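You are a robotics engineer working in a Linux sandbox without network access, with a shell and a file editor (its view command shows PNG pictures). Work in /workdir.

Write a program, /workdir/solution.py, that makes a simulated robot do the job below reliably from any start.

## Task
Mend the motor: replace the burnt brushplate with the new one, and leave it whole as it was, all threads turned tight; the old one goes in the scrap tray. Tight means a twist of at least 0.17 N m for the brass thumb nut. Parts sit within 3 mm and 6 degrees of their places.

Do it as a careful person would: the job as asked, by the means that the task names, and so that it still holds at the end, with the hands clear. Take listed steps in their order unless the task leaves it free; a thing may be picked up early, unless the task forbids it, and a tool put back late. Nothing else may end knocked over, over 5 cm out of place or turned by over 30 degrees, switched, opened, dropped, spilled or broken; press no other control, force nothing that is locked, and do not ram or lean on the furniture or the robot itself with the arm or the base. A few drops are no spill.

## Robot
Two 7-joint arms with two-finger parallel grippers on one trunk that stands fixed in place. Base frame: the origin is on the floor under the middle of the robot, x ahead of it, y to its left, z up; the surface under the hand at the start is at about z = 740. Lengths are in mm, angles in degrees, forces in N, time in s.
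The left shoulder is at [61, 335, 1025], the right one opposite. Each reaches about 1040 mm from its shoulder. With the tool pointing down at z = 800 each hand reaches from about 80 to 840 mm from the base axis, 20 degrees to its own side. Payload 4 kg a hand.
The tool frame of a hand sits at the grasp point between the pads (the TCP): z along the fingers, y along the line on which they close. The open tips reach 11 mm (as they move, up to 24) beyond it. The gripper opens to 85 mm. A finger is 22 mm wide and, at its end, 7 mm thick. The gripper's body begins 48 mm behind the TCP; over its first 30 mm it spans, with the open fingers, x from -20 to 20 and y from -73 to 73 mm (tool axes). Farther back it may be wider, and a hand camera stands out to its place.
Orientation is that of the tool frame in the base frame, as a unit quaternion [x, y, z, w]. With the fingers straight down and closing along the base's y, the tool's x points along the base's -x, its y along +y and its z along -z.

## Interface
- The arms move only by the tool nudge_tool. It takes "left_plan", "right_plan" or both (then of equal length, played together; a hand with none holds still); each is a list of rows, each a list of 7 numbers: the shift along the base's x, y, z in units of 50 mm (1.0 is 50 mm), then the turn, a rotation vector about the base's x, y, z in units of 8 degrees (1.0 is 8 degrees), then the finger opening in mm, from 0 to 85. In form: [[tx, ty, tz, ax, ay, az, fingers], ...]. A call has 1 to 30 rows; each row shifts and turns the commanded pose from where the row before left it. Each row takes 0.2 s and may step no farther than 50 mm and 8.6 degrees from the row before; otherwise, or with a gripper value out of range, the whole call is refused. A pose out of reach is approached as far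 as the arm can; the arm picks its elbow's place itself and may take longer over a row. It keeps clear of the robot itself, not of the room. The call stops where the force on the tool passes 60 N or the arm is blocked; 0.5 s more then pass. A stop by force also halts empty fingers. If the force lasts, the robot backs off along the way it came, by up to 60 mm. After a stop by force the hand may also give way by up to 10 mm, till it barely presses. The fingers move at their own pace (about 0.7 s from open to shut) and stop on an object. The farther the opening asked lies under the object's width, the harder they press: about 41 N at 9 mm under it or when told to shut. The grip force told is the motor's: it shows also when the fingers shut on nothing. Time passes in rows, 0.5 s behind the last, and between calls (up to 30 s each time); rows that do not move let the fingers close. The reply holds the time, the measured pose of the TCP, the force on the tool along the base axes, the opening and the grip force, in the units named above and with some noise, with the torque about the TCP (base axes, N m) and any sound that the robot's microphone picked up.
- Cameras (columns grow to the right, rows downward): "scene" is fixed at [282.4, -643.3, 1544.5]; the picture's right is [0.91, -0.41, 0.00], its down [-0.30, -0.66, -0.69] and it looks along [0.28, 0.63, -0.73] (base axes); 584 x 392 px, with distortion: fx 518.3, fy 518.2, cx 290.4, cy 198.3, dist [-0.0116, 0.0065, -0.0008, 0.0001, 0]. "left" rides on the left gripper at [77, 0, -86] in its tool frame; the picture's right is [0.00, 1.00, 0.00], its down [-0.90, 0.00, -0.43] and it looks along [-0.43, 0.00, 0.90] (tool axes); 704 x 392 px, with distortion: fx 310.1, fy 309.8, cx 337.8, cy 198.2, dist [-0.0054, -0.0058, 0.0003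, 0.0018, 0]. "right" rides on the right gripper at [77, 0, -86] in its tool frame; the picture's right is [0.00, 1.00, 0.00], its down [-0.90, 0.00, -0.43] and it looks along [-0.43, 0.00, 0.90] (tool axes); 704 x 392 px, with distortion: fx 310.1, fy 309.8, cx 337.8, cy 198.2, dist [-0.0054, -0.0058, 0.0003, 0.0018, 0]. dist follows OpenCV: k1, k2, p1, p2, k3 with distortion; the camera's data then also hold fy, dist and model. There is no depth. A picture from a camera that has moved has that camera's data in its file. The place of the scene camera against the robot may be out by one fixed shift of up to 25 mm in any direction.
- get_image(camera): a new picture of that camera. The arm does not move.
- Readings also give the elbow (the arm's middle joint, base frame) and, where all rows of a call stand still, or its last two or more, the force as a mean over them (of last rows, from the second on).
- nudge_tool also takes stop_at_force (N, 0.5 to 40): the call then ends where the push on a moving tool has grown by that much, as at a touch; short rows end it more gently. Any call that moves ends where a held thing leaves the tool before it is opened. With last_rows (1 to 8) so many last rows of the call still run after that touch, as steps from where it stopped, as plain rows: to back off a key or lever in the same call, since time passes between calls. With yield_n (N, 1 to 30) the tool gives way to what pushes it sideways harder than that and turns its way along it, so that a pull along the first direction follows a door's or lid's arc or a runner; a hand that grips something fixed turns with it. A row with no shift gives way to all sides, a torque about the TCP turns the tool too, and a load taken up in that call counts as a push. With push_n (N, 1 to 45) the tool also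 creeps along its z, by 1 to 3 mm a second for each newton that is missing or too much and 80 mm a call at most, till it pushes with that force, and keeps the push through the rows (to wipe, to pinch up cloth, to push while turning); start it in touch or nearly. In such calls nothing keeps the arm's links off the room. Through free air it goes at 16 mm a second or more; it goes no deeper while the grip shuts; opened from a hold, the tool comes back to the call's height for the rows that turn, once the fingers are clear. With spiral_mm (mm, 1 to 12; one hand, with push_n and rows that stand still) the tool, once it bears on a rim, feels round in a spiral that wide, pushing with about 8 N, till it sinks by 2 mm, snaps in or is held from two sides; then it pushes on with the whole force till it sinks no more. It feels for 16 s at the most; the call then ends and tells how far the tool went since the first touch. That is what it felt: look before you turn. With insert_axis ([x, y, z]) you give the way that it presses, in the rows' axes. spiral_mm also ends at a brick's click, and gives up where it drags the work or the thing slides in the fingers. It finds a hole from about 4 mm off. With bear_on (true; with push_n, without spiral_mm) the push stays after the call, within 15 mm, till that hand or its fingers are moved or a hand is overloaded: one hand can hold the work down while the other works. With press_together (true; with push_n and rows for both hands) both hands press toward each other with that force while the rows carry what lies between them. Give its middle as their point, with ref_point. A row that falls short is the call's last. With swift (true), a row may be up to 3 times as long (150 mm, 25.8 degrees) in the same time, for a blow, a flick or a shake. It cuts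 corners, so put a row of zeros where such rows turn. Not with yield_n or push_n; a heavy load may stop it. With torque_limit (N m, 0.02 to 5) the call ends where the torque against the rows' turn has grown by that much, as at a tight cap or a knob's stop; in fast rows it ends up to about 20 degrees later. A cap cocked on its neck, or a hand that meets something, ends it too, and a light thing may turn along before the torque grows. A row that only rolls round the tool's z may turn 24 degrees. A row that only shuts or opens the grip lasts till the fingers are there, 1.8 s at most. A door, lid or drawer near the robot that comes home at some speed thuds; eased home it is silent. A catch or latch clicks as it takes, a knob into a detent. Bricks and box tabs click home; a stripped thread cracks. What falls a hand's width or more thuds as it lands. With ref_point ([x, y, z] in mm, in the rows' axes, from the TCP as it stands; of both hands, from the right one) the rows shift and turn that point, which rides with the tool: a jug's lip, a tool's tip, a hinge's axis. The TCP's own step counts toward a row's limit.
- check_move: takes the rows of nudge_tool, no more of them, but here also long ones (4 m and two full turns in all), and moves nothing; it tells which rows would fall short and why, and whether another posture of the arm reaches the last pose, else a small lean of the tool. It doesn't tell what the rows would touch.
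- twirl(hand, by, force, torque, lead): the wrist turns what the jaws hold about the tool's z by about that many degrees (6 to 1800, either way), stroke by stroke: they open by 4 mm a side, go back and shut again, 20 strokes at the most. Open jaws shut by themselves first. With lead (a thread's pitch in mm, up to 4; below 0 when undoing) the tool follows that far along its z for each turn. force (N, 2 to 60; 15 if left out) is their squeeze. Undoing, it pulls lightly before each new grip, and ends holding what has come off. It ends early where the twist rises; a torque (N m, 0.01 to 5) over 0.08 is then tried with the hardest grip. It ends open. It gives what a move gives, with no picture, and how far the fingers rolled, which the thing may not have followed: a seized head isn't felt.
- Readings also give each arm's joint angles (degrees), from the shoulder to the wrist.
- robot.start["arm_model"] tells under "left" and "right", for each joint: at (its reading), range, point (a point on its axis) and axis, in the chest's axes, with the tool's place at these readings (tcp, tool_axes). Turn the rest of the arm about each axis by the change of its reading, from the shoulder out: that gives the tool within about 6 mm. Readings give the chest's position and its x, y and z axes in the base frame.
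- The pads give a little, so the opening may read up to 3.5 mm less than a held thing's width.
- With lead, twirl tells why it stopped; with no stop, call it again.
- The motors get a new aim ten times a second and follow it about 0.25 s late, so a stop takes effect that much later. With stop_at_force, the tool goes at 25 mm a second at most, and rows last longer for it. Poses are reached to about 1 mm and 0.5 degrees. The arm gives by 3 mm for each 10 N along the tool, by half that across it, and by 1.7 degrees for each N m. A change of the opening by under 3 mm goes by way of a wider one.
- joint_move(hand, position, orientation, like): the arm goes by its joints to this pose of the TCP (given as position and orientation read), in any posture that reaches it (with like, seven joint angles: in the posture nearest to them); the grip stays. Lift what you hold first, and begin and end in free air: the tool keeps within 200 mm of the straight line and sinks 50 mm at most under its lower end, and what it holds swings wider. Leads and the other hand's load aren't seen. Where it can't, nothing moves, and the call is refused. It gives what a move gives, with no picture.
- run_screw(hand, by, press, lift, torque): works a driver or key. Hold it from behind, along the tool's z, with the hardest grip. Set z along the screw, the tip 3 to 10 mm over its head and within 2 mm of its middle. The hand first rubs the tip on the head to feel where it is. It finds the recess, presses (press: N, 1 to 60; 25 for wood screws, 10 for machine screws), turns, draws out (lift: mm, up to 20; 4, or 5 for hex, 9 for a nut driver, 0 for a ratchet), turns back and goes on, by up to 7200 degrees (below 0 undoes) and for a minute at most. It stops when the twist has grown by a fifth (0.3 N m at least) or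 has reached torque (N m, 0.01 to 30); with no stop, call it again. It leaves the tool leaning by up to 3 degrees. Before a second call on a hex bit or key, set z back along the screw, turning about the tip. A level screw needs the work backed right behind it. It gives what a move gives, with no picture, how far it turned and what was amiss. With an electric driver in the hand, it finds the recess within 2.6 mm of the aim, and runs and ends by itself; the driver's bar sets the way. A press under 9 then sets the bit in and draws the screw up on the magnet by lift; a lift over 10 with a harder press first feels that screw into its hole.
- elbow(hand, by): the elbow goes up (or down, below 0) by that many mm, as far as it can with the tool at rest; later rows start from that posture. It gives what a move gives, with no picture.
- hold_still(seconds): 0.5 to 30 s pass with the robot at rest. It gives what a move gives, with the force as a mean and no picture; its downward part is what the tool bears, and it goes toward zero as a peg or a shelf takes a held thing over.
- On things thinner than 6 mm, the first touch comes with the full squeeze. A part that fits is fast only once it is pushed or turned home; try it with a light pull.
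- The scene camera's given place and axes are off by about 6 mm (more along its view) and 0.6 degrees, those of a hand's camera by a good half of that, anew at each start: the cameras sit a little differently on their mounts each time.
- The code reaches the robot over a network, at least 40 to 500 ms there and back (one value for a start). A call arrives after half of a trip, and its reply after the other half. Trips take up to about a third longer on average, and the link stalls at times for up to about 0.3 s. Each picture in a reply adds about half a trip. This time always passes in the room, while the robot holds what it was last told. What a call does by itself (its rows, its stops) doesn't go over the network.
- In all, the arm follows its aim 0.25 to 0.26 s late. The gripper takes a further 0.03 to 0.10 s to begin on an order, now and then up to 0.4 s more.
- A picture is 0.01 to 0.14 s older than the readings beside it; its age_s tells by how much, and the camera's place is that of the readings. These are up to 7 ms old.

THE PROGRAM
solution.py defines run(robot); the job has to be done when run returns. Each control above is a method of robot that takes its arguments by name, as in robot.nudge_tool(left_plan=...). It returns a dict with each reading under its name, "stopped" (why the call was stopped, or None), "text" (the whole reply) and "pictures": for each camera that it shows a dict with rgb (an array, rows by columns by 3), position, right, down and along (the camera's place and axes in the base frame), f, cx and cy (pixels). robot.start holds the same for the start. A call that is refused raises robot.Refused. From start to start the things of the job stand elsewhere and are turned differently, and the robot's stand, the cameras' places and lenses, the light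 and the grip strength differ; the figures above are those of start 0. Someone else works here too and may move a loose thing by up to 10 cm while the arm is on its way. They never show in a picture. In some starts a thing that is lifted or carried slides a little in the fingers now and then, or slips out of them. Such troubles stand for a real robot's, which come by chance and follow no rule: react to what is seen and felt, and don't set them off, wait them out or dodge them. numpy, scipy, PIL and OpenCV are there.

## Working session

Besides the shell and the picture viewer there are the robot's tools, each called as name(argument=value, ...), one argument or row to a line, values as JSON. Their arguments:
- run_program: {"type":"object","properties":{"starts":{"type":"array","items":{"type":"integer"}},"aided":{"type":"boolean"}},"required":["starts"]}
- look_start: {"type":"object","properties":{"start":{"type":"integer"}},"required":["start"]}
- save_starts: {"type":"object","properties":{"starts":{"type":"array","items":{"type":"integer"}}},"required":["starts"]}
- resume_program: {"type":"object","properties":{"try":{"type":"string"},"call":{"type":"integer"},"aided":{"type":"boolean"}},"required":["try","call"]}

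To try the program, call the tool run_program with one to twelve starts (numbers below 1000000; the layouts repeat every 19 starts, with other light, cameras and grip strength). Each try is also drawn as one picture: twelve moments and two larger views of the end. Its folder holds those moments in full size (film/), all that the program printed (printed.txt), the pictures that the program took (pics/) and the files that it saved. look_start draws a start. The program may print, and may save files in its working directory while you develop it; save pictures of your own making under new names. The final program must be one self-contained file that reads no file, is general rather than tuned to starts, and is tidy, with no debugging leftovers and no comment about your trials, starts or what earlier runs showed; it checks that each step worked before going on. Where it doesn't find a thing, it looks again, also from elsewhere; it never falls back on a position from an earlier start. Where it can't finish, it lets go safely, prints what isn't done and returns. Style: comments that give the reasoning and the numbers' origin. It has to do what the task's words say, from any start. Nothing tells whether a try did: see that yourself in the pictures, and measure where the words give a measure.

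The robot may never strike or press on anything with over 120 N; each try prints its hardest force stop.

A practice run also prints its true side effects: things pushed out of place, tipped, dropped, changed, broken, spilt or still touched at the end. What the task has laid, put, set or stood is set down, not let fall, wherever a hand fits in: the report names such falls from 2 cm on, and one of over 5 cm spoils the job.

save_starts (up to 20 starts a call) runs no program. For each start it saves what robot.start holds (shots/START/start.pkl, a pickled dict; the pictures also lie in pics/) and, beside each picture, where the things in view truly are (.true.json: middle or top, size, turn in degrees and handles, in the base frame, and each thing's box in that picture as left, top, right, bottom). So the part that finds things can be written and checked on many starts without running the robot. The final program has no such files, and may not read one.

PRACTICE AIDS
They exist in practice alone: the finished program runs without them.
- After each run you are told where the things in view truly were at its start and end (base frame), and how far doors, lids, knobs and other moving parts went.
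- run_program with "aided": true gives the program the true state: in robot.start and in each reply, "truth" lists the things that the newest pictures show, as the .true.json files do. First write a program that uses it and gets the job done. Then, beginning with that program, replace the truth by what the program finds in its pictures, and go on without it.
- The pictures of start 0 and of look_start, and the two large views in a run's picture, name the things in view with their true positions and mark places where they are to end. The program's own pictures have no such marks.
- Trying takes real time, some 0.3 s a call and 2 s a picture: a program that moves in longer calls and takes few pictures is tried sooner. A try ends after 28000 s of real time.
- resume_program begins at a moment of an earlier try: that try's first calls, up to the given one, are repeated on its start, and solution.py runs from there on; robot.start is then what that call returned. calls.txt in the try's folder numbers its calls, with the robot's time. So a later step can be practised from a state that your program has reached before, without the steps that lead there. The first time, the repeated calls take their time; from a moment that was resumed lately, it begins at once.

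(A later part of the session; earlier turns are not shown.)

```bash
cd /workdir && sed -n 1,480p src/job.py
```

```text
# ---------------------------------------------------------------------------- job

TRAVEL = 170.0      # TCP over the table: any held part then passes 6 mm or more over the motor
TRAY_FLOOR, TRAY_HALF = 4.0, 70.0
LEAFLET = 120.0     # the leaflet stands at least this far behind the motor's middle, and leans back
# The bare motor as upright blocks (x, y, half length, half width, corner radius, top): its
# body, the studs with the shaft, the base and the bracket behind.
MOTOR_BLOCKS = ((0, 0, 0, 0, 50, 88), (0, 0, 0, 38, 4, 108), (12, 0, 63, 70, 0, 7), (57, 0, 8, 62, 0, 68))
FALLEN = 35.0       # a nut tilted by more has tipped over: it does so from 19 degrees on


class Job:
    def __init__(self, robot):
        self.robot = robot
        self.arms = [Arm(robot, 'left'), Arm(robot, 'right')]
        self.table = 740.0      # as the task gives it; a touch on the motor refines it
        self.views = [arm.view(robot.start['pictures'][arm.name]) for arm in self.arms]
        self.scene = View(robot.start['pictures']['scene'])
        self.active = self.worker = self.motor = self.tray = None
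        self.parts, self.bad_spots = [], []

    # ---- getting about

    def use(self, arm):
        """Only one arm is over the work at a time; the other waits high at its own side."""
        if self.active is not arm:
            self.stand_back(self.other(arm))
            self.active = arm
        return arm

    def other(self, arm):
        return self.arms[arm is self.arms[0]]

    def aside(self, arm):
        return np.array([380.0, 400.0 * arm.side, self.table + 330])

    def stand_back(self, arm):
        if np.linalg.norm(arm.aim - self.aside(arm)) > 10:
            self.travel(arm, self.aside(arm), arm.easy_yaw(self.aside(arm)), 85.0)

    def rise(self, arm):
        """Up to travel height, ending upright and in the usual posture."""
        if not arm.stuck and (arm.aim[2] < self.table + TRAVEL - 2 or np.abs(arm.angles[1:]).max() > 5):
            arm.go(arm.within_reach(at_height(arm.aim, max(arm.aim[2], self.table + TRAVEL))), arm.yaw, step=30)
        if arm.is_contorted():
            # A move by the joints swings wide, so it has to begin above the leaflet's top.
            for number in range(4):
                arm.adopt_reading()
                # If it does not get straight up, it has more freedom out at its own side.
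                outwards = number and arm.aim[2] > self.table + TRAVEL - 10
                goal = self.aside(arm) if outwards else at_height(arm.aim, self.aside(arm)[2])
                easier = arm.yaw + 0.3 * arm.side * arm.read('joint angles')[6]
                arm.play(arm.line(arm.within_reach(goal), easier, step=30))
                if arm.position[2] > self.aside(arm)[2] - 30:
                    return arm.unwind()
            raise Trouble(f'the {arm.name} arm cannot rise')

    def travel(self, arm, point, yaw, opening=None):
        """To travel height over a point."""
        self.rise(arm)
        arm.go(arm.within_reach(at_height(point, max(point[2], self.table + TRAVEL))), yaw, opening=opening)

    def approach(self, arm, point, yaw, opening=None):
        """To a point below travel height: directly if that is a small move, else from above."""
        if flat_distance(arm.aim, point) > 25 or abs(yaw - arm.yaw) > 15:
            self.travel(arm, point, yaw, opening)
        if np.linalg.norm(arm.aim - point) > 2 or abs(yaw - arm.yaw) > 1 or opening != arm.opening:
            arm.go(point, yaw, opening=opening, step=30)

    def look(self, arm):
        self.views = self.views[-9:] + [arm.look()]
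        return self.views[-1]

    def reaches(self, arm, point, height=75.0):
        return arm.spare_reach(at_height(point, self.table + height)) >= 0

    def arm_for(self, point):
        """The working arm if it can look at and handle a thing there, else the nearer one."""
        if self.reaches(self.worker, point):
            return self.worker
        return max(self.arms, key=lambda arm: arm.spare_reach(at_height(point, self.table + 75)))

    def over_motor(self, point):
        return flat_distance(point, self.motor.origin) < 52

    def cramp(self, part, tcp, angles, opening=None):
        """How badly the hand would crowd the things about this part; 0 with 10 mm to spare all round."""
        half = (opening or part.opening) / 2
        # The hand as balls (x, y, z, radius): fingers, linkage, body and camera, then the wrist.
        balls = np.array([(x, side * y, z, r) for side in (-1, 1) for x, y, z, r in (
            (0, half + 3, 11, 10), (0, half + 14, -22, 17), (0, 48, -63, 22), (0, 18, -63, 22), (77, 22, -100, 32))]
            + [(0, 0, -100, 38), (0, 0, -140, 44), (0, 0, -185, 48), (0, 0, -240, 55)])
        into_motor = self.motor.inverse()
        centres, radii = (into_motor * Pose(tcp, attitude(*angles)))(balls[:, :3]), balls[:, 3]
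        blocks = list(MOTOR_BLOCKS)
        for other in self.parts:
            if other is not part and not other.lost:
                x, y, z = into_motor(other.pose(up(other.shape.height / 2)))
                blocks.append((x, y, 0, 0, other.shape.radius, z + other.shape.height / 2))
        gaps = [0.9 * (LEAFLET + 0.45 * centres[:, 2] - centres[:, 0])]
        for x, y, half_x, half_y, radius, top in blocks:
            aside = np.linalg.norm(np.maximum(np.abs(centres[:, :2] - [x, y]) - [half_x, half_y], 0), axis=1) - radius
            gaps.append(np.hypot(np.maximum(aside, 0), np.maximum(centres[:, 2] - top, 0)))
        return float(np.linalg.norm(np.maximum(10 - (np.array(gaps) - radii), 0)))

    def choose_yaw(self, arm, part, tcp, yaws):
        """Of the headings that the wrist can take, the one with room, with the camera on the
        robot's side (no glare from there), and with little turning."""
        yaws = [y for y in (arm.unwound(yaw, tcp) for yaw in yaws) if y is not None]
        if not yaws:
            raise Trouble(f'the wrist cannot turn to the {part.name}')
        return min(yaws, key=lambda yaw: 0.05 * abs(wrap(yaw)) + 0.01 * abs(yaw - arm.yaw) + (
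            0 if self.over_motor(tcp) else 2 * self.cramp(part, tcp, [yaw])))

    def feel_height(self, arm, point):
        """The height of a surface that is expected at this point, by a touch with shut fingers."""
        tcp = point + up(tip_reach(0))
        arm.go(tcp + up(18), opening=0.0)
        arm.rest(3)
        if not arm.feel(tcp - up(12), 3.0, step=1.5):
            raise Trouble(f'nothing was felt at {np.round(point)}')
        height = arm.position[2] - tip_reach(0)
        arm.go(arm.aim + up(18))
        return height

    # ---- finding the motor

    def find_nut_pair(self, view, near, span):
        """Two brass rings on the motor's top, as far apart as its studs: right one first."""
        probe = Nut('nut', Pose(near))
        nuts = [view.fit(NUT, Pose(centre - up(NUT.height)), [3, 3, 5, 0, 0, 0])
                for centre, _ in find_circles([view], at_height(near, self.table + NUT_TOP), span, NUT.radius, 10)
                if probe.coloured(view, Pose(centre - up(NUT.height)))]
        return best_fit(((a, b), first + second) for a, first in nuts for b, second in nuts
                        if min(first, second) > 0.55 and b.origin[1] > a.origin[1]
                        and abs(flat_distance(a.origin, b.origin) - 2 * STUDS[1]) < 9)[0]

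    def find_motor(self):
        """Its blue base is looked for in the first pictures, the nearest patch first, since the
        leaflet behind shows blue too. A closer look for the two nuts decides."""
        middle = np.array([600, 0, self.table + 6])
        places = sorted((patch.mean(0) for view in self.views + [self.scene]
                         for patch in view.patches(middle, 400, 'blue', 700)), key=lambda place: place[0])
        places += [np.array([x, y, self.table]) for x in (560, 680) for y in (0, 170, -170)]
        tried = []
        for place in places:
            if any(flat_distance(place, other) < 60 for other in tried):
                continue
            tried.append(place)
            arm = self.use(max(self.arms, key=lambda a: a.spare_reach(at_height(place, self.table + TRAVEL))))
            # High enough to pass over the leaflet, which is 265 mm tall.
            lookout = arm.within_reach(at_height(place, self.table + 290) - [40, 0, 0])
            self.travel(arm, lookout, arm.easy_yaw(lookout), 85.0)
            pair = self.find_nut_pair(self.look(arm), place, 140)
            if pair:
                right, left = (nut.origin for nut in pair)
                self.motor = Pose(at_height((right + left) / 2, self.table), yaw=bearing(left - right) - 90)
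                self.list_parts()
                return
        raise Trouble('the motor was not found')

    def list_parts(self):
        """The motor's parts are in their seats; the pictures so far may show the new plate and the tray."""
        def in_motor(kind, name, y=0.0):
            home = self.motor * Pose([0, y, kind.seat])
            return kind(name, home, home)

        self.nuts = [in_motor(Nut, name, y) for name, y in zip(('right nut', 'left nut'), STUDS)]
        self.cover, self.disc = in_motor(Cover, 'cover'), in_motor(Disc, 'insulating disc')
        self.old, self.new = in_motor(BurntPlate, 'burnt brushplate'), in_motor(Plate, 'new brushplate')
        self.parts = [*self.nuts, self.cover, self.disc, self.old, self.new]
        found = best_fit(found for view in self.views
                         for found in self.new.search(view, self.motor.origin, 450, [(BODY, self.motor)]))[0]
        self.new.pose, self.new.lost = found or Pose(self.motor.origin - [120, 0, 0]), found is None
        for view in self.views:
            self.note_tray(view, self.motor.origin, 450)

    def choose_worker(self):
        """One arm does all the work on the motor. It has to reach both studs, and is best the one
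        that also reaches the tray and the new plate, so that these need no handing over."""
        def merit(arm):
            spare = min(arm.spare_reach(self.motor([0, y, TRAVEL])) for y in STUDS)
            things = sum(self.reaches(arm, pose.origin, 100) for pose in (self.tray, self.new.pose) if pose)
            return min(spare, 10), things, spare

        return max(self.arms, key=merit)

    def measure_motor(self):
        """Looks at the two nuts from all sides, which calibrates the camera and places the studs,
        and touches the cover's boss for the height."""
        arm = self.worker = self.use(self.choose_worker())
        self.rise(arm)
        views, sightings, middles = [], [], []
        for height, turn in [(215, 0)] + [(165, turn) for turn in (0, 90, 180, 270, 225, 135, 45)]:
            point = arm.within_reach(self.motor(up(height)))
            arm.go(point, arm.unwound(arm.side * turn, point) if turn else arm.easy_yaw(point), opening=85.0)
            view = self.look(arm)
            pair = self.find_nut_pair(view, self.motor.origin, 60)
            if pair:
                views.append(view)
                sightings.append(view.project(np.array([nut(up(NUT.height)) for nut in pair])))
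                middles.append((pair[0].origin + pair[1].origin) / 2)
            if len(views) == 5:
                break
        else:
            raise Trouble('the nuts were not seen from all sides')
        middle = np.mean(middles, axis=0)
        self.table = self.feel_height(arm, at_height(middle, self.table + BOSS_TOP)) - BOSS_TOP
        marks = np.array([[0, y, NUT_TOP] for y in STUDS])
        self.motor = arm.calibrate(views, sightings, marks, Pose(at_height(middle, self.table), yaw=self.motor.yaw))
        self.list_parts()

    # ---- finding loose things

    def note_tray(self, view, near, span):
        """Takes the tray's place from a red square of its size that shows whole."""
        for patch in view.patches(at_height(near, self.table + 16), span, 'red', 5000):
            centre, sides, turn = cv2.minAreaRect(patch[:, :2].astype(np.float32))
            if min(sides) > 2 * TRAY_HALF - 3 and max(sides) < 2 * TRAY_HALF + 22:
                self.tray = Pose([*centre, self.table + TRAY_FLOOR], yaw=turn)
                return True
        return False

    def off_tray_middle(self, point):
        return np.abs(self.tray.inverse()(point)[:2]).max()

    def glimpse(self, view, part, near, span):
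        """The part's pose, if the picture shows it within `span` of `near`: in its seat, on the
        table, in the tray or caught on top of the motor."""
        seated = flat_distance(near, part.home.origin) < span and part.seated(view)
        if seated:
            return seated

        def plausible(pose):
            """The other nut may be on this line of sight, and the leaflet shows pictures of more."""
            ray = pose(Nut.head) - view.eye
            return not isinstance(part, Nut) or pose.origin[0] < self.motor.origin[0] + LEAFLET and all(
                np.linalg.norm(np.cross(ray, nut.pose(Nut.head) - view.eye)) > 16 * np.linalg.norm(ray)
                for nut in self.nuts if nut is not part and not nut.lost)

        def search(*where):
            return [found for found in part.search(view, *where) if plausible(found[0])]

        finds = search(at_height(near, self.table), span, [(BODY, self.motor)])
        if flat_distance(near, self.tray.origin) < span + TRAY_HALF:
            finds = [found for found in finds if self.off_tray_middle(found[0].origin) > TRAY_HALF]
            finds += search(self.tray.origin, TRAY_HALF)
        if not finds and flat_distance(near, self.motor.origin) < span + 45:
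            finds = [found for z in np.arange(0, part.entry + 5, 4.5)
                     for found in search(self.motor(up(part.seat + z)), 50)]
        return best_fit(finds)[0]

    def confirm(self, arm, part, span):
        """Takes the part's pose from a picture that should show it. Glare or the fingers may
        spoil one, so the hand turns for up to two more."""
        turn = 70 * np.sign(np.mean(arm.yaw_range(arm.aim)) - arm.yaw)
        for number in range(3):
            if number:
                self.travel(arm, arm.aim, arm.yaw + turn, 85.0)
            found = self.glimpse(self.look(arm), part, part.pose.origin, span)
            if found:
                part.pose = found
                return
        part.lost = True
        raise Trouble(f'the {part.name} is not seen where it should be')

    def lookouts(self, near):
        """Pictures, and what they look at: the last known place, then all over the bench."""
        grid = [self.motor.origin + [x, y, 0] for x in (-190, 0) for y in (-290, -130, 130, 290)]
        for place in [near] + sorted(grid, key=lambda place: flat_distance(place, near)):
            arm = self.use(self.arm_for(place))
            point = arm.within_reach(at_height(place, self.table + 235) - [25, 0, 0])
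            self.travel(arm, point, arm.easy_yaw(point), 85.0)
            yield self.look(arm), place

    def hunt(self, part):
        tumbled = part.fell and isinstance(part, Flat)
        for view, place in self.lookouts(part.pose.origin):
            self.note_tray(view, place, 260)
            found = self.find_tumbled(view, part, place) if tumbled else self.glimpse(view, part, place, 260)
            if found:
                part.pose = found
                if tumbled and not self.lies_handy(part):
                    self.rescue(part)
                part.lost = False
                return
        part.fell = True
        raise Trouble(f'the {part.name} was not found')

    def find_missing(self):
        if self.tray is None and not any(self.note_tray(*sight, 260) for sight in self.lookouts(self.motor.origin)):
            raise Trouble('the scrap tray was not found')
        for part in self.parts:
            if part.lost:
                self.hunt(part)

    def turn_round(self, arm, point):
        """Stops with the open hand at three yaws, which brings its camera round the point."""
        point = arm.within_reach(point)
        self.travel(arm, point, arm.easy_yaw(point), 85.0)
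        for turn in (0, 110, 220):
            yield arm.go(point, arm.easy_yaw(point) + arm.side * turn)

    def calibrate_on(self, arm, part):
        """The helping arm's camera is calibrated when it is first needed, on a part on the table."""
        radius, z = part.rim
        marks = np.array([[0, -radius, z], [0, radius, z]])
        views, sightings = [], []
        for _ in self.turn_round(arm, part.pose.origin + up(TRAVEL - 15)):
            self.confirm(arm, part, 25)
            view = self.views[-1]
            seen = view.fit(part.shape, part.pose, [2, 2, 6, 0, 0, part.yaw_slack / 2])[0]
            views.append(view)
            sightings.append(view.project(seen(marks)))
        part.pose = arm.calibrate(views, sightings, marks, part.pose)

    def free_spots(self, part, arms):
        """Bare places on the table in front of the motor that these arms reach, the best first."""
        radius = part.shape.radius
        things = [(other.pose.origin, other.shape.radius) for other in self.parts if other is not part]
        things += [(self.motor.origin, 75), (self.tray.origin, 1.35 * TRAY_HALF)]
        things += [(spot, 20) for spot in self.bad_spots]
        rated = []
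        for x in range(-250, -59, 10):
            for y in range(-240, 241, 10):
                spot = self.motor.origin + [x, y, 0]
                room = min(flat_distance(spot, place) - size - radius for place, size in things)
                if room > 25 and all(self.reaches(arm, spot, TRAVEL) for arm in arms):
                    # Room for the open fingers matters most, then a short way.
                    rated.append((np.hypot(x, y) - 4 * min(room, 55), x, y))
        spots = [self.motor.origin + [x, y, 0] for _, x, y in sorted(rated)]
        arm = self.active
        for aside in (None, 200, -200):
            if aside:       # past the held part
                point = arm.within_reach(self.motor.origin + [-150, aside, 260])
                self.travel(arm, point, arm.easy_yaw(point))
                self.look(arm)
            yield from (spot for spot in spots if self.is_bare(spot, radius + 12))
        raise Trouble(f'there is no free place for the {part.name}')

    def is_bare(self, spot, radius):
        """By the newest picture that shows the place: plain grey, without edges."""
        for view in reversed(self.views):
            points, colour, shown = view.plan(spot, radius, 3.0)
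            inside = np.linalg.norm(points - spot, axis=-1) <= radius
            raised = self.motor(up(50))     # the body, lifted to the nuts' top, stands for the whole motor
            if shown[inside].all() and not BODY.hides(points[inside] - raised, view.eye - raised, 5.0).any():
                slope = np.hypot(*np.gradient(colour.mean(-1)))[inside]
                return has_tint(colour[inside], 'grey').mean() > 0.98 and slope.max() < 0.05
        return False

    # ---- handling

    def sight(self, arm, part, onward=None):
        """Brings the hand over the part, turned for the grip, and measures it from there.
        Returns the yaw for the grip, one from which the wrist can also turn to `onward`."""
        grips = [g for g in part.grips if onward is None or arm.unwound(onward.yaw + g, onward.origin) is not None]
        for _ in range(4):
            before = part.pose
            yaw = self.choose_yaw(arm, part, before(up(part.hold)), [before.yaw + g for g in grips])
            point = before.origin + up(part.shape.height + 50)
            if self.cramp(part, point, [yaw], 85.0):
                point[2] = max(point[2], self.table + NUT_TOP + 20)
            self.approach(arm, arm.within_reach(point), yaw, 85.0)
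            self.confirm(arm, part, 2 * part.shape.radius)
            turn = wrap(part.pose.yaw - before.yaw)
            if flat_distance(part.pose.origin, before.origin) < 8 and abs(turn) < 10:
                if abs(arm.yaw - yaw) > 15:
                    self.approach(arm, arm.within_reach(point), yaw, 85.0)
                return yaw + turn
        raise Trouble(f'the {part.name} does not lie still')

    def grip_point(self, part):
        tcp = part.pose(up(part.hold))
        if isinstance(part, Nut) and self.over_motor(tcp):
            # The fingertips sweep across the cover's boss, and have to stay over it.
            tcp[2] = max(tcp[2], self.table + BOSS_TOP + 3 + tip_reach(part.width))
        if isinstance(part, Plate) and self.off_tray_middle(tcp) < TRAY_HALF:
            # The open fingers stand 3 mm out beyond a plate, so they keep off the tray's wall.
            off = self.tray.inverse()(tcp) * [1, 1, 0]
            tcp -= self.tray.turn.apply(np.clip(off - np.clip(off, -15, 15), -3.5, 3.5))
        return tcp

    def note_grip(self, arm, part):
        if abs(arm.gap - part.width + 0.5) > 3.0:
            raise Trouble(f'the fingers shut to {arm.gap:.0f} mm on the {part.name}')
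        part.held = Pose(arm.position, arm.orientation).inverse() * part.pose
        part.held.origin[1] = 0.0       # the fingers centre it
        arm.load = part

    def close_on(self, arm, part, tcp, angles):
        """Goes down round the part, along the fingers, and shuts them on it."""
        along = attitude(*angles).apply(up(1))
        above = tcp - part.clearance * along
        if part.fell or not self.over_motor(tcp) and self.cramp(part, tcp, angles):
            arm.go(at_height(above, max(arm.aim[2], above[2])), *angles, part.opening)
            if arm.feel(above, 6.0, step=5.0):
                raise Trouble(f'there is no room for the hand at the {part.name}')
        arm.go(above, *angles, part.opening, step=20)
        arm.rest(2)
        if arm.feel(tcp, 6.0, step=4.0):
            if (tcp - arm.position) @ along > 4:
                raise Trouble(f'the fingers met something on the way to the {part.name}')
            arm.go(arm.aim - 2 * along)
        arm.rest(1, opening=0.0)
        arm.rest(2)
        self.note_grip(arm, part)

    def grip_angles(self, part, yaw):
        """From above, with the fingers along the part's axis."""
        return angles_near(Rotation.from_rotvec(np.cross(up(1), part.pose.axis)) * attitude(yaw), yaw)

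    def grip(self, arm, part, yaw):
        self.close_on(arm, part, self.grip_point(part), self.grip_angles(part, yaw))

    def holds(self, arm, part):
        return arm.gap > max(part.width - 4, 1.5) and arm.read('grip_force') > 10

    def check_hold(self, arm, part):
        if not self.holds(arm, part):
            raise Trouble(f'the {part.name} has slipped out of the fingers')

    def lift(self, arm, part):
        """Straight up, slowly till the part is off the studs or the table."""
        free = self.table + (part.seat + part.entry + 4 if self.over_motor(arm.aim) else 14)
        way = free - arm.carried(part).origin[2]
        if way > 0 and arm.feel(arm.aim + up(way), 20.0, step=4.0):
            raise Trouble(f'the {part.name} does not come up')
        self.check_hold(arm, part)
        self.rise(arm)
        self.check_hold(arm, part)

    def take(self, arm, part, onward=None):
        self.use(arm)
        if not arm.calibrated:
            self.calibrate_on(arm, part)
        for _ in range(6):
            yaw = self.sight(arm, part, onward)
            if not self.is_awkward(part, yaw):
                self.grip(arm, part, yaw)
                return self.lift(arm, part)
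            self.take_aslant(arm, part)
            self.stand_up(arm, part)
        raise Trouble(f'the {part.name} does not stay upright')

    def fetch(self, arm, part, onward=None):
        """Gets a part into this hand, by way of the other one if it lies out of reach."""
        place = part.pose.origin
        first = self.worker if self.over_motor(place) else arm if self.reaches(arm, place) else self.other(arm)
        if first is not arm:
            self.take(first, part)
            self.park(first, part, self.arms)
        self.take(arm, part, onward)

    def measure_hold(self, arm, part):
        """Sees how the part sits in the fingers now. Tells whether it could."""
        self.check_hold(arm, part)
        view = arm.look()
        guess = view.tool * part.held
        level, support = view.fit(part.shape, guess, [2, 2, 0, 0, 0, part.yaw_slack / 2])
        pose, free_support = best_fit(
            view.fit(part.shape, guess.nudged([*view.tool.turn.apply([x, 0, z]), 0, 0, 0]),
                     [3, 3, 3, 3, 3, part.yaw_slack / 2], reaches=(7, 5, 3, 2, 2))
            for x, z in ((0, 0), (-4, 0), (4, 0), (0, 5)))
        # Height and tilt are seen less well than the fingers keep them: only a clear change counts.
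        change = np.degrees((pose.turn * level.turn.inv()).magnitude())
        if abs(pose.origin[2] - level.origin[2]) < 1.2 and change < 2.5 or free_support < support + 0.03:
            pose, free_support = level, support
        if free_support < 0.8 * part.least_support:
            return False
        part.held = view.tool.inverse() * pose
        return True

    def tool_for(self, part, place, yaw):
        """TCP and angles that give the held part this pose; `yaw` is near the hand's yaw there."""
        tool = place * part.held.inverse()
        return tool.origin, angles_near(tool.turn, yaw)

    def turned_with(self, part, origin, yaw):
        """The level pose that the held part has at a place when the hand has this yaw."""
```

```bash
cd /workdir && sed -n 481,940p src/job.py
```

```text
        return Pose(origin, yaw=(Pose(origin, attitude(yaw)) * part.held).yaw)

    def release(self, arm, part, pose):
        """Opens, and draws the fingers back till they are clear of the part."""
        arm.rest(1, opening=part.opening)
        arm.rest(1)
        part.pose, part.fell = pose, False
        part.held = arm.load = None
        arm.go(arm.aim - arm.orientation.apply(up(part.clearance)), step=8)

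    def set_down(self, arm, part, spot):
        """Stands the held part on a level place and lets go once that bears it. If it touches
        too early, it may have slid in the fingers, so it is measured once more."""
        yaw = self.choose_yaw(arm, part, spot + up(part.hold), arm.yaw + np.arange(0, 360, 15))
        self.travel(arm, spot, yaw)
        for _ in range(2):
            seen = self.measure_hold(arm, part)
            place = self.turned_with(part, spot, yaw)
            tcp, angles = self.tool_for(part, place, yaw)
            arm.go(tcp + up(46), *angles, step=30)      # over the tallest loose thing
            touched = arm.feel(tcp + up(4), 4.0, step=5.0) or arm.feel(tcp - up(8), 2.5, step=1.0)
            self.check_hold(arm, part)
            if touched and (arm.position[2] < tcp[2] + 3.5 or not seen):
                return self.release(arm, part, place)
            arm.go(tcp + up(46), step=15)
        self.bad_spots.append(spot)
        raise Trouble(f'the {part.name} found no footing at the expected height')

    def park(self, arm, part, arms=None):
        """Sets the held part aside, where these arms reach it, and sees that it lies there."""
        self.set_down(arm, part, next(self.free_spots(part, arms or [arm])))
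        arm.go(arm.aim + up(25), opening=85.0)
        self.confirm(arm, part, 30)

    def thread(self, arm, part, home, yaw, sink=0.0):
        """Lowers the held part over the studs or the shaft, to `sink` mm over its seat. The holes
        leave about a millimetre of play, so misses are followed by tries a millimetre aside."""
        tries = [(0, 0)] * 2 + [(r, a) for r, count in ((1.1, 6), (2.1, 10)) for a in np.arange(count) * 360 / count]
        self.travel(arm, home.origin, yaw)
        for number, (aside, direction) in enumerate(tries):
            if number in (0, 1, 5, 9, 13) and not self.measure_hold(arm, part):
                raise Trouble(f'the {part.name} is not seen in the fingers')
            tcp, angles = self.tool_for(part, home.nudged([*aside * heading(direction), 0, 0, 0]), yaw)
            arm.go(tcp + up(part.entry + 6), *angles, step=10)
            arm.feel(tcp + up(max(part.entry - 5, sink - 1)), 4.0, step=1.5)
            self.check_hold(arm, part)
            if arm.position[2] - tcp[2] < part.entry - 2.5:
                break
            arm.go(arm.aim + up(4), step=4)
        else:
            raise Trouble(f'the {part.name} does not go on')
        for force, short in ((7.0, 1.0), (9.0, 1.0), (12.0, 1.0), (15.0, 2.0)):
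            arm.feel(at_height(arm.aim, tcp[2] + sink - 2.5), force, step=2.0)
            self.check_hold(arm, part)
            if arm.position[2] - tcp[2] < sink + short:
                return
            # It rubs: give way to the side push (the arm yields 0.15 mm a newton).
            arm.rest(3)
            arm.go(arm.aim + np.clip(0.2 * arm.read('wrist_force') * [1, 1, 0], -0.8, 0.8) + up(0.5))
        raise Trouble(f'the {part.name} stops short of its seat')

    # ---- a nut that has fallen over, or right beside the motor
    # The hand cannot lie flat on the table. So it takes the nut leaning up to 30 degrees to its
    # camera's side and sets it down leaning up to 55 degrees the other way; the camera and the
    # gripper's body then each stay some 25 mm over the table.

    def is_awkward(self, part, yaw):
        tcp = self.grip_point(part)
        return isinstance(part, Nut) and (
            part.pose.tilt > FALLEN or not self.over_motor(tcp) and self.cramp(part, tcp, [yaw]) > 8)

    def round_head(self, head, yaw, pitch):
        """The TCP with the fingertips up to 10 mm past the middle of a nut's head; the corner
        of a tip, 11 mm from its middle, has to stay 2 mm over the table."""
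        room = head[2] - self.table - 2 - 11 * abs(np.sin(np.radians(pitch)))
        depth = min(10.0, room / np.cos(np.radians(pitch)))
        return head - attitude(yaw, pitch).apply(up(tip_reach(Nut.width) - depth))

    def righting(self, axis):
        """For a nut with this axis in the tool frame: the pitch that brings it nearest to
        upright, and the tilt that is then left."""
        pitch = np.clip(wrap(45 - np.degrees(np.arctan2(axis[0], -axis[2]))) - 45, -55, 30)
        return pitch, np.degrees(np.arccos(min(1.0, attitude(0, pitch).apply(axis)[2])))

    def lean_over(self, arm, tcp, yaw, pitch):
        """Brings the hand over a place and leans it, if the arm can go down there so."""
        above = at_height(tcp, max(tcp[2] + 40, self.table + NUT_TOP))
        if arm.spare_reach(above, yaw, pitch) < 0:
            return False
        self.travel(arm, tcp, yaw)
        if not arm.can_go([above, tcp], [yaw, pitch]):
            return False
        arm.go(above, yaw, pitch)
        return True

    def take_aslant(self, arm, nut):
        """Takes the nut by its head, with the lean that has room and helps most to right it.
        An upside-down nut's head lies too low for more than 20 degrees."""
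        head, upside_down = nut.pose(nut.head), nut.pose.tilt > 180 - FALLEN
        lying = nut.pose.tilt > FALLEN and not upside_down
        yaws = [arm.unwound(bearing(nut.pose.axis) + turn, head) for turn in range(0, 360, 90 if lying else 20)]
        leans = [(yaw, pitch) for yaw in yaws if yaw is not None
                 for pitch in (range(-20, 21, 10) if upside_down else range(-30, 31, 15))]

        def cost(lean):
            left = self.righting(attitude(*lean).inv().apply(nut.pose.axis))[1]
            return self.cramp(nut, self.round_head(head, *lean), lean) + 0.2 * left + 0.002 * abs(lean[0] - arm.yaw)

        for lean in sorted(leans, key=cost)[:12]:
            tcp = self.round_head(head, *lean)
            if self.lean_over(arm, tcp, *lean):
                self.close_on(arm, nut, tcp, (*lean, 0.0))
                return self.lift(arm, nut)
        raise Trouble(f'the hand cannot get at the {nut.name}')

    def stand_up(self, arm, nut):
        """Sets the held nut down in the open: upright if the hand can lean far enough (it stands
        from 8 degrees off), else on its side, to be taken again."""
        pitch, left = self.righting(nut.held.axis)
        if 8 < left < 70:
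            pitch = min((pitch - 70 + left, pitch + 70 - left), key=abs)
        for spot in self.free_spots(nut, [arm]):
            # The hand leans out to its arm's own side, where the wrist bends most freely.
            for yaw in bearing(spot - arm.shoulder) + arm.side * np.array([105, 135, 75, 165]):
                tcp = spot + nut.head - attitude(yaw, pitch).apply(nut.held(nut.head))
                leans = [(yaw, pitch)] + [(yaw, 30), (yaw + 180, 30)] * int(left > 8)     # also for the next go
                roomy = not any(self.cramp(nut, tcp - up(14), lean) for lean in leans)
                if roomy and self.lean_over(arm, tcp, yaw, pitch):
                    arm.go(tcp + up(30), step=30)
                    if not arm.feel(tcp + up(6), 4.0, step=4.0):
                        arm.feel(tcp - up(16), 2.5, step=1.0)
                    self.check_hold(arm, nut)
                    self.release(arm, nut, arm.carried(nut))
                    return self.rise(arm)

    # ---- a flat part that has fallen

    def find_tumbled(self, view, part, place):
        """Its pose, if it lies where this picture suggests, or on the motor."""
        rough, merit = part.tumbled([view], at_height(place, self.table + 30), 260, [LEVEL], [(BODY, self.motor)])
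        places = [at_height(rough.origin, self.table + 30)] if merit > 0.2 else []
        if flat_distance(place, self.motor.origin) < 140:
            places.append(self.motor(up(105)))
        places.sort(key=lambda other: flat_distance(other, place))
        return next(filter(None, (self.survey(part, other) for other in places)), None)

    def survey(self, part, place):
        """One picture leaves the height and the lean in doubt; three from all sides settle them."""
        arm = self.use(self.arm_for(place))
        if not arm.calibrated:
            standing = [other for other in self.parts if not other.lost and other.pose.tilt < 4
                        and other.pose.origin[2] < self.table + 2]
            self.calibrate_on(arm, min(standing, key=lambda other: flat_distance(other.pose.origin, arm.shoulder)))
        point = [min(place[0], self.motor.origin[0] + LEAFLET), place[1], place[2] / 2 + self.table / 2 + 170]
        views = [self.look(arm) for _ in self.turn_round(arm, point)]
        if all(part.seated(view) for view in views):
            return part.seated(views[0])
        pose, merit = part.tumbled(views, place, 45, part.leans, [(BODY, self.motor)])
        return pose if merit > 0.45 else None

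    def lies_handy(self, part):
        """In its seat, or level on the table or in the tray with room for each of its usual grips."""
        roomy = all(self.cramp(part, self.grip_point(part), [part.pose.yaw + grip]) < 8 for grip in part.grips)
        return part.is_home() or part.pose.tilt < 4 and part.pose.origin[2] < self.table + TRAY_FLOOR + 3 and roomy

    def rescue(self, part):
        """Takes the part as it lies, by the grip with the most room, and sets it down in the open."""
        arm = self.active
        sides = [part] if part.pose.tilt < 90 else [
            Underside(part, turn) for turn in range(0, 360, 90 if isinstance(part, Plate) else 30)]
        grips = [(side, arm.unwound(side.pose.yaw + grip, side.pose.origin)) for side in sides for grip in side.any_grips]

        def cost(grip):
            """Room counts most; then a high grip, with both fingers equally far from the table."""
            side, yaw = grip
            tcp, angles = self.grip_point(side), self.grip_angles(side, yaw)
            beyond = max(0.0, -arm.spare_reach(tcp + up(40), *angles[:2]))
            return self.cramp(side, tcp, angles) + beyond + 0.1 * (abs(angles[2]) + part.pose.origin[2] - tcp[2])

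        side, yaw = min((grip for grip in grips if grip[1] is not None), key=cost)
        if side.pose.tilt > 45 or cost((side, yaw)) > 35:
            raise Trouble(f'the hand cannot get at the {part.name}')
        self.travel(arm, at_height(self.grip_point(side), arm.aim[2]), yaw)
        self.grip(arm, side, yaw)
        self.lift(arm, side)
        if side is not part:
            arm = self.turn_over(arm, side, part)
        self.park(arm, part, [arm, self.worker])

    def turn_over(self, giver, underside, part):
        """The hands lie level and face each other, and the empty one takes the part by its top.
        Its fingers stand 45 degrees from the giver's, as a plate's holders do. Returns that arm."""
        taker, middle = self.other(giver), np.array([420.0, 0.0, self.table + 260])
        try:
            for arm in (giver, taker):
                self.travel(arm, self.aside(arm), 180 * arm.side)
                arm.go(middle + [0, 150 * arm.side, 0], 180 * arm.side, 45 * (arm is taker), 90 * arm.side)
            giver.go(middle)
            self.check_hold(giver, underside)
            part.pose = giver.carried(underside) * underside.frame.inverse()
            self.close_on(taker, part, part.pose(up(part.hold)), taker.angles)
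            self.active = taker
            self.release(giver, underside, underside.pose)
        finally:
            if taker.load is None:
                taker.rest(1, opening=part.opening)
            for arm in (taker, giver):
                arm.go(middle + [0, 150 * arm.side, 0])
            for arm in (taker, giver):
                arm.go(self.aside(arm), 180 * arm.side)
        self.check_hold(taker, part)
        return taker

    # ---- the nuts

    def stroke_ends(self, nut):
        """The yaws between which the wrist turns a nut, a little inside its range."""
        high = self.worker.yaw_range(nut.home.origin)[1]
        return high - 312, high

    def stroke(self, nut, to_yaw, pull=0.0, **options):
        """Turns a gripped nut about its stud, following the thread and pulling by `pull` mm more."""
        arm, first = self.worker, self.worker.yaw
        axis = at_height(nut.home.origin, arm.aim[2])
        step = 24.0 if np.abs(arm.angles[1:]).max() < 0.5 else 8.4      # only a pure roll may be quick
        turns = np.linspace(0, to_yaw - first, int(np.ceil(abs(to_yaw - first) / step)) + 1)[1:]
        poses = [(Pose(axis, yaw=turn)(arm.aim - axis)
                  + up(max(PITCH * turn / 360, -nut.raised) + pull * min(1.0, abs(turn) / 48)),
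                  arm.angles + [turn, 0, 0], 0.0) for turn in turns]
        stopped = arm.play(poses + poses[-1:] * 2, **options)
        nut.put_on_stud(nut.raised + PITCH * (arm.yaw - first) / 360)
        self.check_hold(arm, nut)
        return stopped

    def regrip(self, nut, yaw):
        """Opens, turns the empty hand back and grips the nut again."""
        arm = self.worker
        arm.rest(1, opening=nut.opening)
        nut.held = arm.load = None
        # Only a pure roll may be quick, so the hand is centred and set upright first.
        tcp, yaws = self.grip_point(nut), np.linspace(arm.yaw, yaw, int(abs(yaw - arm.yaw) // 24) + 2)[1:]
        poses = arm.line(tcp, arm.yaw) + [(tcp, np.array([turned, 0, 0]), nut.opening) for turned in yaws]
        stopped = arm.play(poses + [(*poses[-1][:2], 0.0)])
        if stopped:
            raise Trouble(f'turning back round the {nut.name}: {stopped}')
        arm.aim = at_height(arm.aim, arm.position[2])       # long rolls let the height drift
        self.note_grip(arm, nut)

    def grip_on_stud(self, nut, yaw):
        arm = self.use(self.worker)
        nut.put_on_stud(nut.raised)
        self.approach(arm, arm.within_reach(nut.pose(up(nut.hold + 25))), yaw, nut.opening)
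        self.grip(arm, nut, yaw)

    def undo(self, nut):
        """Unscrews a nut. It leaves the thread only if it is pulled meanwhile, so the hand leads
        the thread by 3 mm (some 5 N); it is off when that pull is gone and it comes up freely."""
        arm, (low, high) = self.worker, self.stroke_ends(nut)
        self.grip_on_stud(nut, low)
        for _ in range(11):
            stopped = self.stroke(nut, high, pull=3.0)
            if stopped:
                raise Trouble(f'undoing the {nut.name}: {stopped}')
            way = nut.home.origin[2] + nut.entry + 4 - arm.carried(nut).origin[2]
            if (arm.read('wrist_force')[2] > -2.0 or nut.raised > THREAD - 0.01) \
                    and not arm.feel(arm.aim + up(way), 4.0, step=1.5):
                nut.pose = arm.carried(nut)
                return self.lift(arm, nut)
            self.regrip(nut, low)
        # The pads have slipped on it all along; the twirl grips harder.
        nut.put_on_stud(0.0)
        self.regrip(nut, (low + high) / 2)
        arm.twirl(-90, 1.0)
        self.release(arm, nut, nut.pose)
        raise Trouble(f'the {nut.name} does not come off')

    def run_down(self, nut):
        """Turns the gripped nut down till the twist rises, or for one stroke beyond the end of
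        the thread, since weak pads slip before it does. Lets go of it then."""
        arm, (low, high) = self.worker, self.stroke_ends(nut)
        push = 0.8      # starts the thread
        while True:
            was_down = nut.raised < 0.01
            stopped = self.stroke(nut, low, pull=-push, torque_limit=0.22)
            # A stop in mid-thread may be a jolt: it counts only if a fresh stroke stops at once.
            if was_down or stopped and (nut.raised < 1.0 or high - arm.yaw < 30):
                return self.release(arm, nut, nut.pose)
            self.regrip(nut, high)
            push = 0.0

    def tighten(self, nut):
        """Twists with 0.3 N m, well over the 0.17 asked, or with 0.24 if the pads slip before
        that. A jolt can pass for the torque, so it has to be reached twice running."""
        arm, yaw = self.worker, sum(self.stroke_ends(nut)) / 2 + 60
        self.grip_on_stud(nut, yaw)
        reached = []
        for torque in (0.3, 0.3, 0.3, 0.24, 0.24, 0.24, 0.24):
            reached.append(arm.twirl(120, torque))
            if reached[-2:] == [True, True]:
                return self.release(arm, nut, nut.home)
            self.regrip(nut, yaw)
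        raise Trouble(f'the {nut.name} does not draw tight')

    # ---- the steps; each may be begun again after trouble

    def remove(self, part):
        """Takes a part off the motor and sets it on the table."""
        if isinstance(part, Nut) and part.on_stud():
            self.undo(part)
        elif self.over_motor(part.pose.origin):
            self.take(self.worker, part)
        else:
            return
        self.park(self.worker, part)

    def note_way_round(self):
        """The new plate is to go in the same way round as the burnt one sits."""
        self.sight(self.use(self.worker), self.old)
        way = 180 * round((self.old.pose.yaw - self.motor.yaw) / 180)
        self.new.home = self.old.home = self.motor * Pose(up(Plate.seat), yaw=way)
        if not self.old.is_home():
            raise Trouble('the burnt brushplate is not seen in its seat')

    def check_tray(self, arm):
        """Looks at the tray again, past the held plate, from one side of it or the other."""
        near = self.tray.origin
        yaw = arm.easy_yaw(near)
        for side, back in ((1, 0), (-1, 0), (1, 110), (-1, 110), (1, -110)):
            point = at_height(near, self.table + 200) + side * 190 * heading(yaw + 90) - back * heading(yaw)
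            point = arm.within_reach(point)
            self.travel(arm, point, arm.easy_yaw(point))
            if self.note_tray(self.look(arm), near, 260):
                return
        raise Trouble('the scrap tray is not seen')

    def is_scrapped(self):
        # Lying flat, the plate has 24 mm of room to each side in the tray.
        return self.off_tray_middle(self.old.pose.origin) < 24 and self.old.pose.tilt < 4 and not self.old.fell

    def scrap(self):
        if self.is_scrapped():
            return
        arm = self.arm_for(self.tray.origin)
        self.fetch(arm, self.old)
        self.check_tray(arm)
        if not self.reaches(arm, self.tray.origin):
            raise Trouble(f'the tray is out of reach of the {arm.name} arm')
        self.set_down(arm, self.old, self.tray.origin)
        self.rise(arm)
        self.confirm(arm, self.old, 40)
        self.note_tray(self.views[-1], self.tray.origin, 150)
        if not self.is_scrapped():
            raise Trouble('the burnt brushplate does not lie flat in the tray')

    def install(self, part):
        arm = self.worker
        if part.is_home() and not part.fell:
            return
        self.fetch(arm, part, part.home)
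        yaw = arm.unwound(angles_of((part.home * part.held.inverse()).turn)[0], part.home.origin)
        if yaw is None:
            raise Trouble(f'the wrist cannot turn the {part.name} to its place')
        self.thread(arm, part, part.home, yaw)
        self.release(arm, part, part.home)
        arm.go(arm.within_reach(part.home(up(part.shape.height + 50))), opening=85.0)
        self.confirm(arm, part, 30)
        if not part.is_home():
            raise Trouble(f'the {part.name} is not seen in its seat')

    def screw_on(self, nut):
        arm, high = self.worker, self.stroke_ends(nut)[1]
        if nut.on_stud():
            self.grip_on_stud(nut, high)
        else:
            self.fetch(arm, nut)
            self.thread(arm, nut, self.turned_with(nut, nut.home.origin, high), high, sink=THREAD)
            nut.put_on_stud(THREAD)
        self.run_down(nut)
        # A nut that is stuck above its seat is not forced, but taken off and started anew.
        proud = self.feel_height(arm, nut.home(up(NUT.height))) - self.table - NUT_TOP
        if proud > 2.0:
            nut.put_on_stud(proud)
            self.remove(nut)
            raise Trouble(f'the {nut.name} stopped {proud:.1f} mm above its seat')
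        nut.put_on_stud(0.0)
        self.tighten(nut)

    def steps(self):
        yield 'find the motor', self.find_motor
        yield 'measure the motor', self.measure_motor
        yield 'find the new brushplate and the scrap tray', self.find_missing
        for part in (*self.nuts, self.cover, self.disc):
            yield f'take off the {part.name}', lambda: self.remove(part)
        yield 'see how the burnt brushplate sits', self.note_way_round
        yield 'put the burnt brushplate in the scrap tray', self.scrap
        for part in (self.new, self.disc, self.cover):
            yield f'fit the {part.name}', lambda: self.install(part)
        for nut in self.nuts:
            yield f'screw on the {nut.name}', lambda: self.screw_on(nut)

    # ---- trouble

    def free_hand(self):
        """What is still held is set aside, or left on its stud. The hand then goes up open."""
        arm = self.active
        part = arm.load
        arm.rest(3)
        if part and not self.holds(arm, part):
            carried = arm.carried(part)
            part.pose, part.lost, part.fell = Pose(carried.origin, yaw=carried.yaw), True, True
            part.held = arm.load = None
        elif isinstance(part, Nut) and part.on_stud():
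            self.release(arm, part, part.pose)
        elif isinstance(part, Underside):
            spot = next(self.free_spots(part, [arm]))
            self.travel(arm, spot, arm.easy_yaw(spot))
            self.let_go()
        elif part:
            self.lift(arm, part)
            (self.stand_up if part.held.tilt < 168 and isinstance(part, Nut) else self.park)(arm, part)
        if arm.opening < 30:
            arm.rest(1, opening=float(np.clip(arm.gap + 12, 30, 85)))
        self.rise(arm)

    def let_go(self):
        """The last resort: a held part is lowered till something bears it."""
        arm = self.active
        if arm.load:
            arm.feel(at_height(arm.aim, self.table + 15), 4.0, step=3.0)
            self.release(arm, arm.load, arm.load.pose)

    def attempt(self, name, *actions):
        """Tells whether all went well. A fault in one picture or move must not end the job."""
        try:
            for action in actions:
                action()
        except Exception as trouble:
            print(f'{name}: {trouble}')
            return False
        return True

    def run(self):
        for name, step in self.steps():
            recovery = [self.free_hand, self.find_missing] if self.worker and self.worker.calibrated else []
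            if not (self.attempt(name, step) or any(self.attempt(name, *recovery, step) for _ in range(10))):
                print(f'Not done: {name}, and all that follows it.')
                if recovery and not self.attempt('set the part aside', self.free_hand):
                    self.attempt('let go', self.let_go)
                break
        for arm in self.arms:
            self.attempt('stand back', lambda: self.stand_back(arm))


def run(robot):
    Job(robot).run()
```

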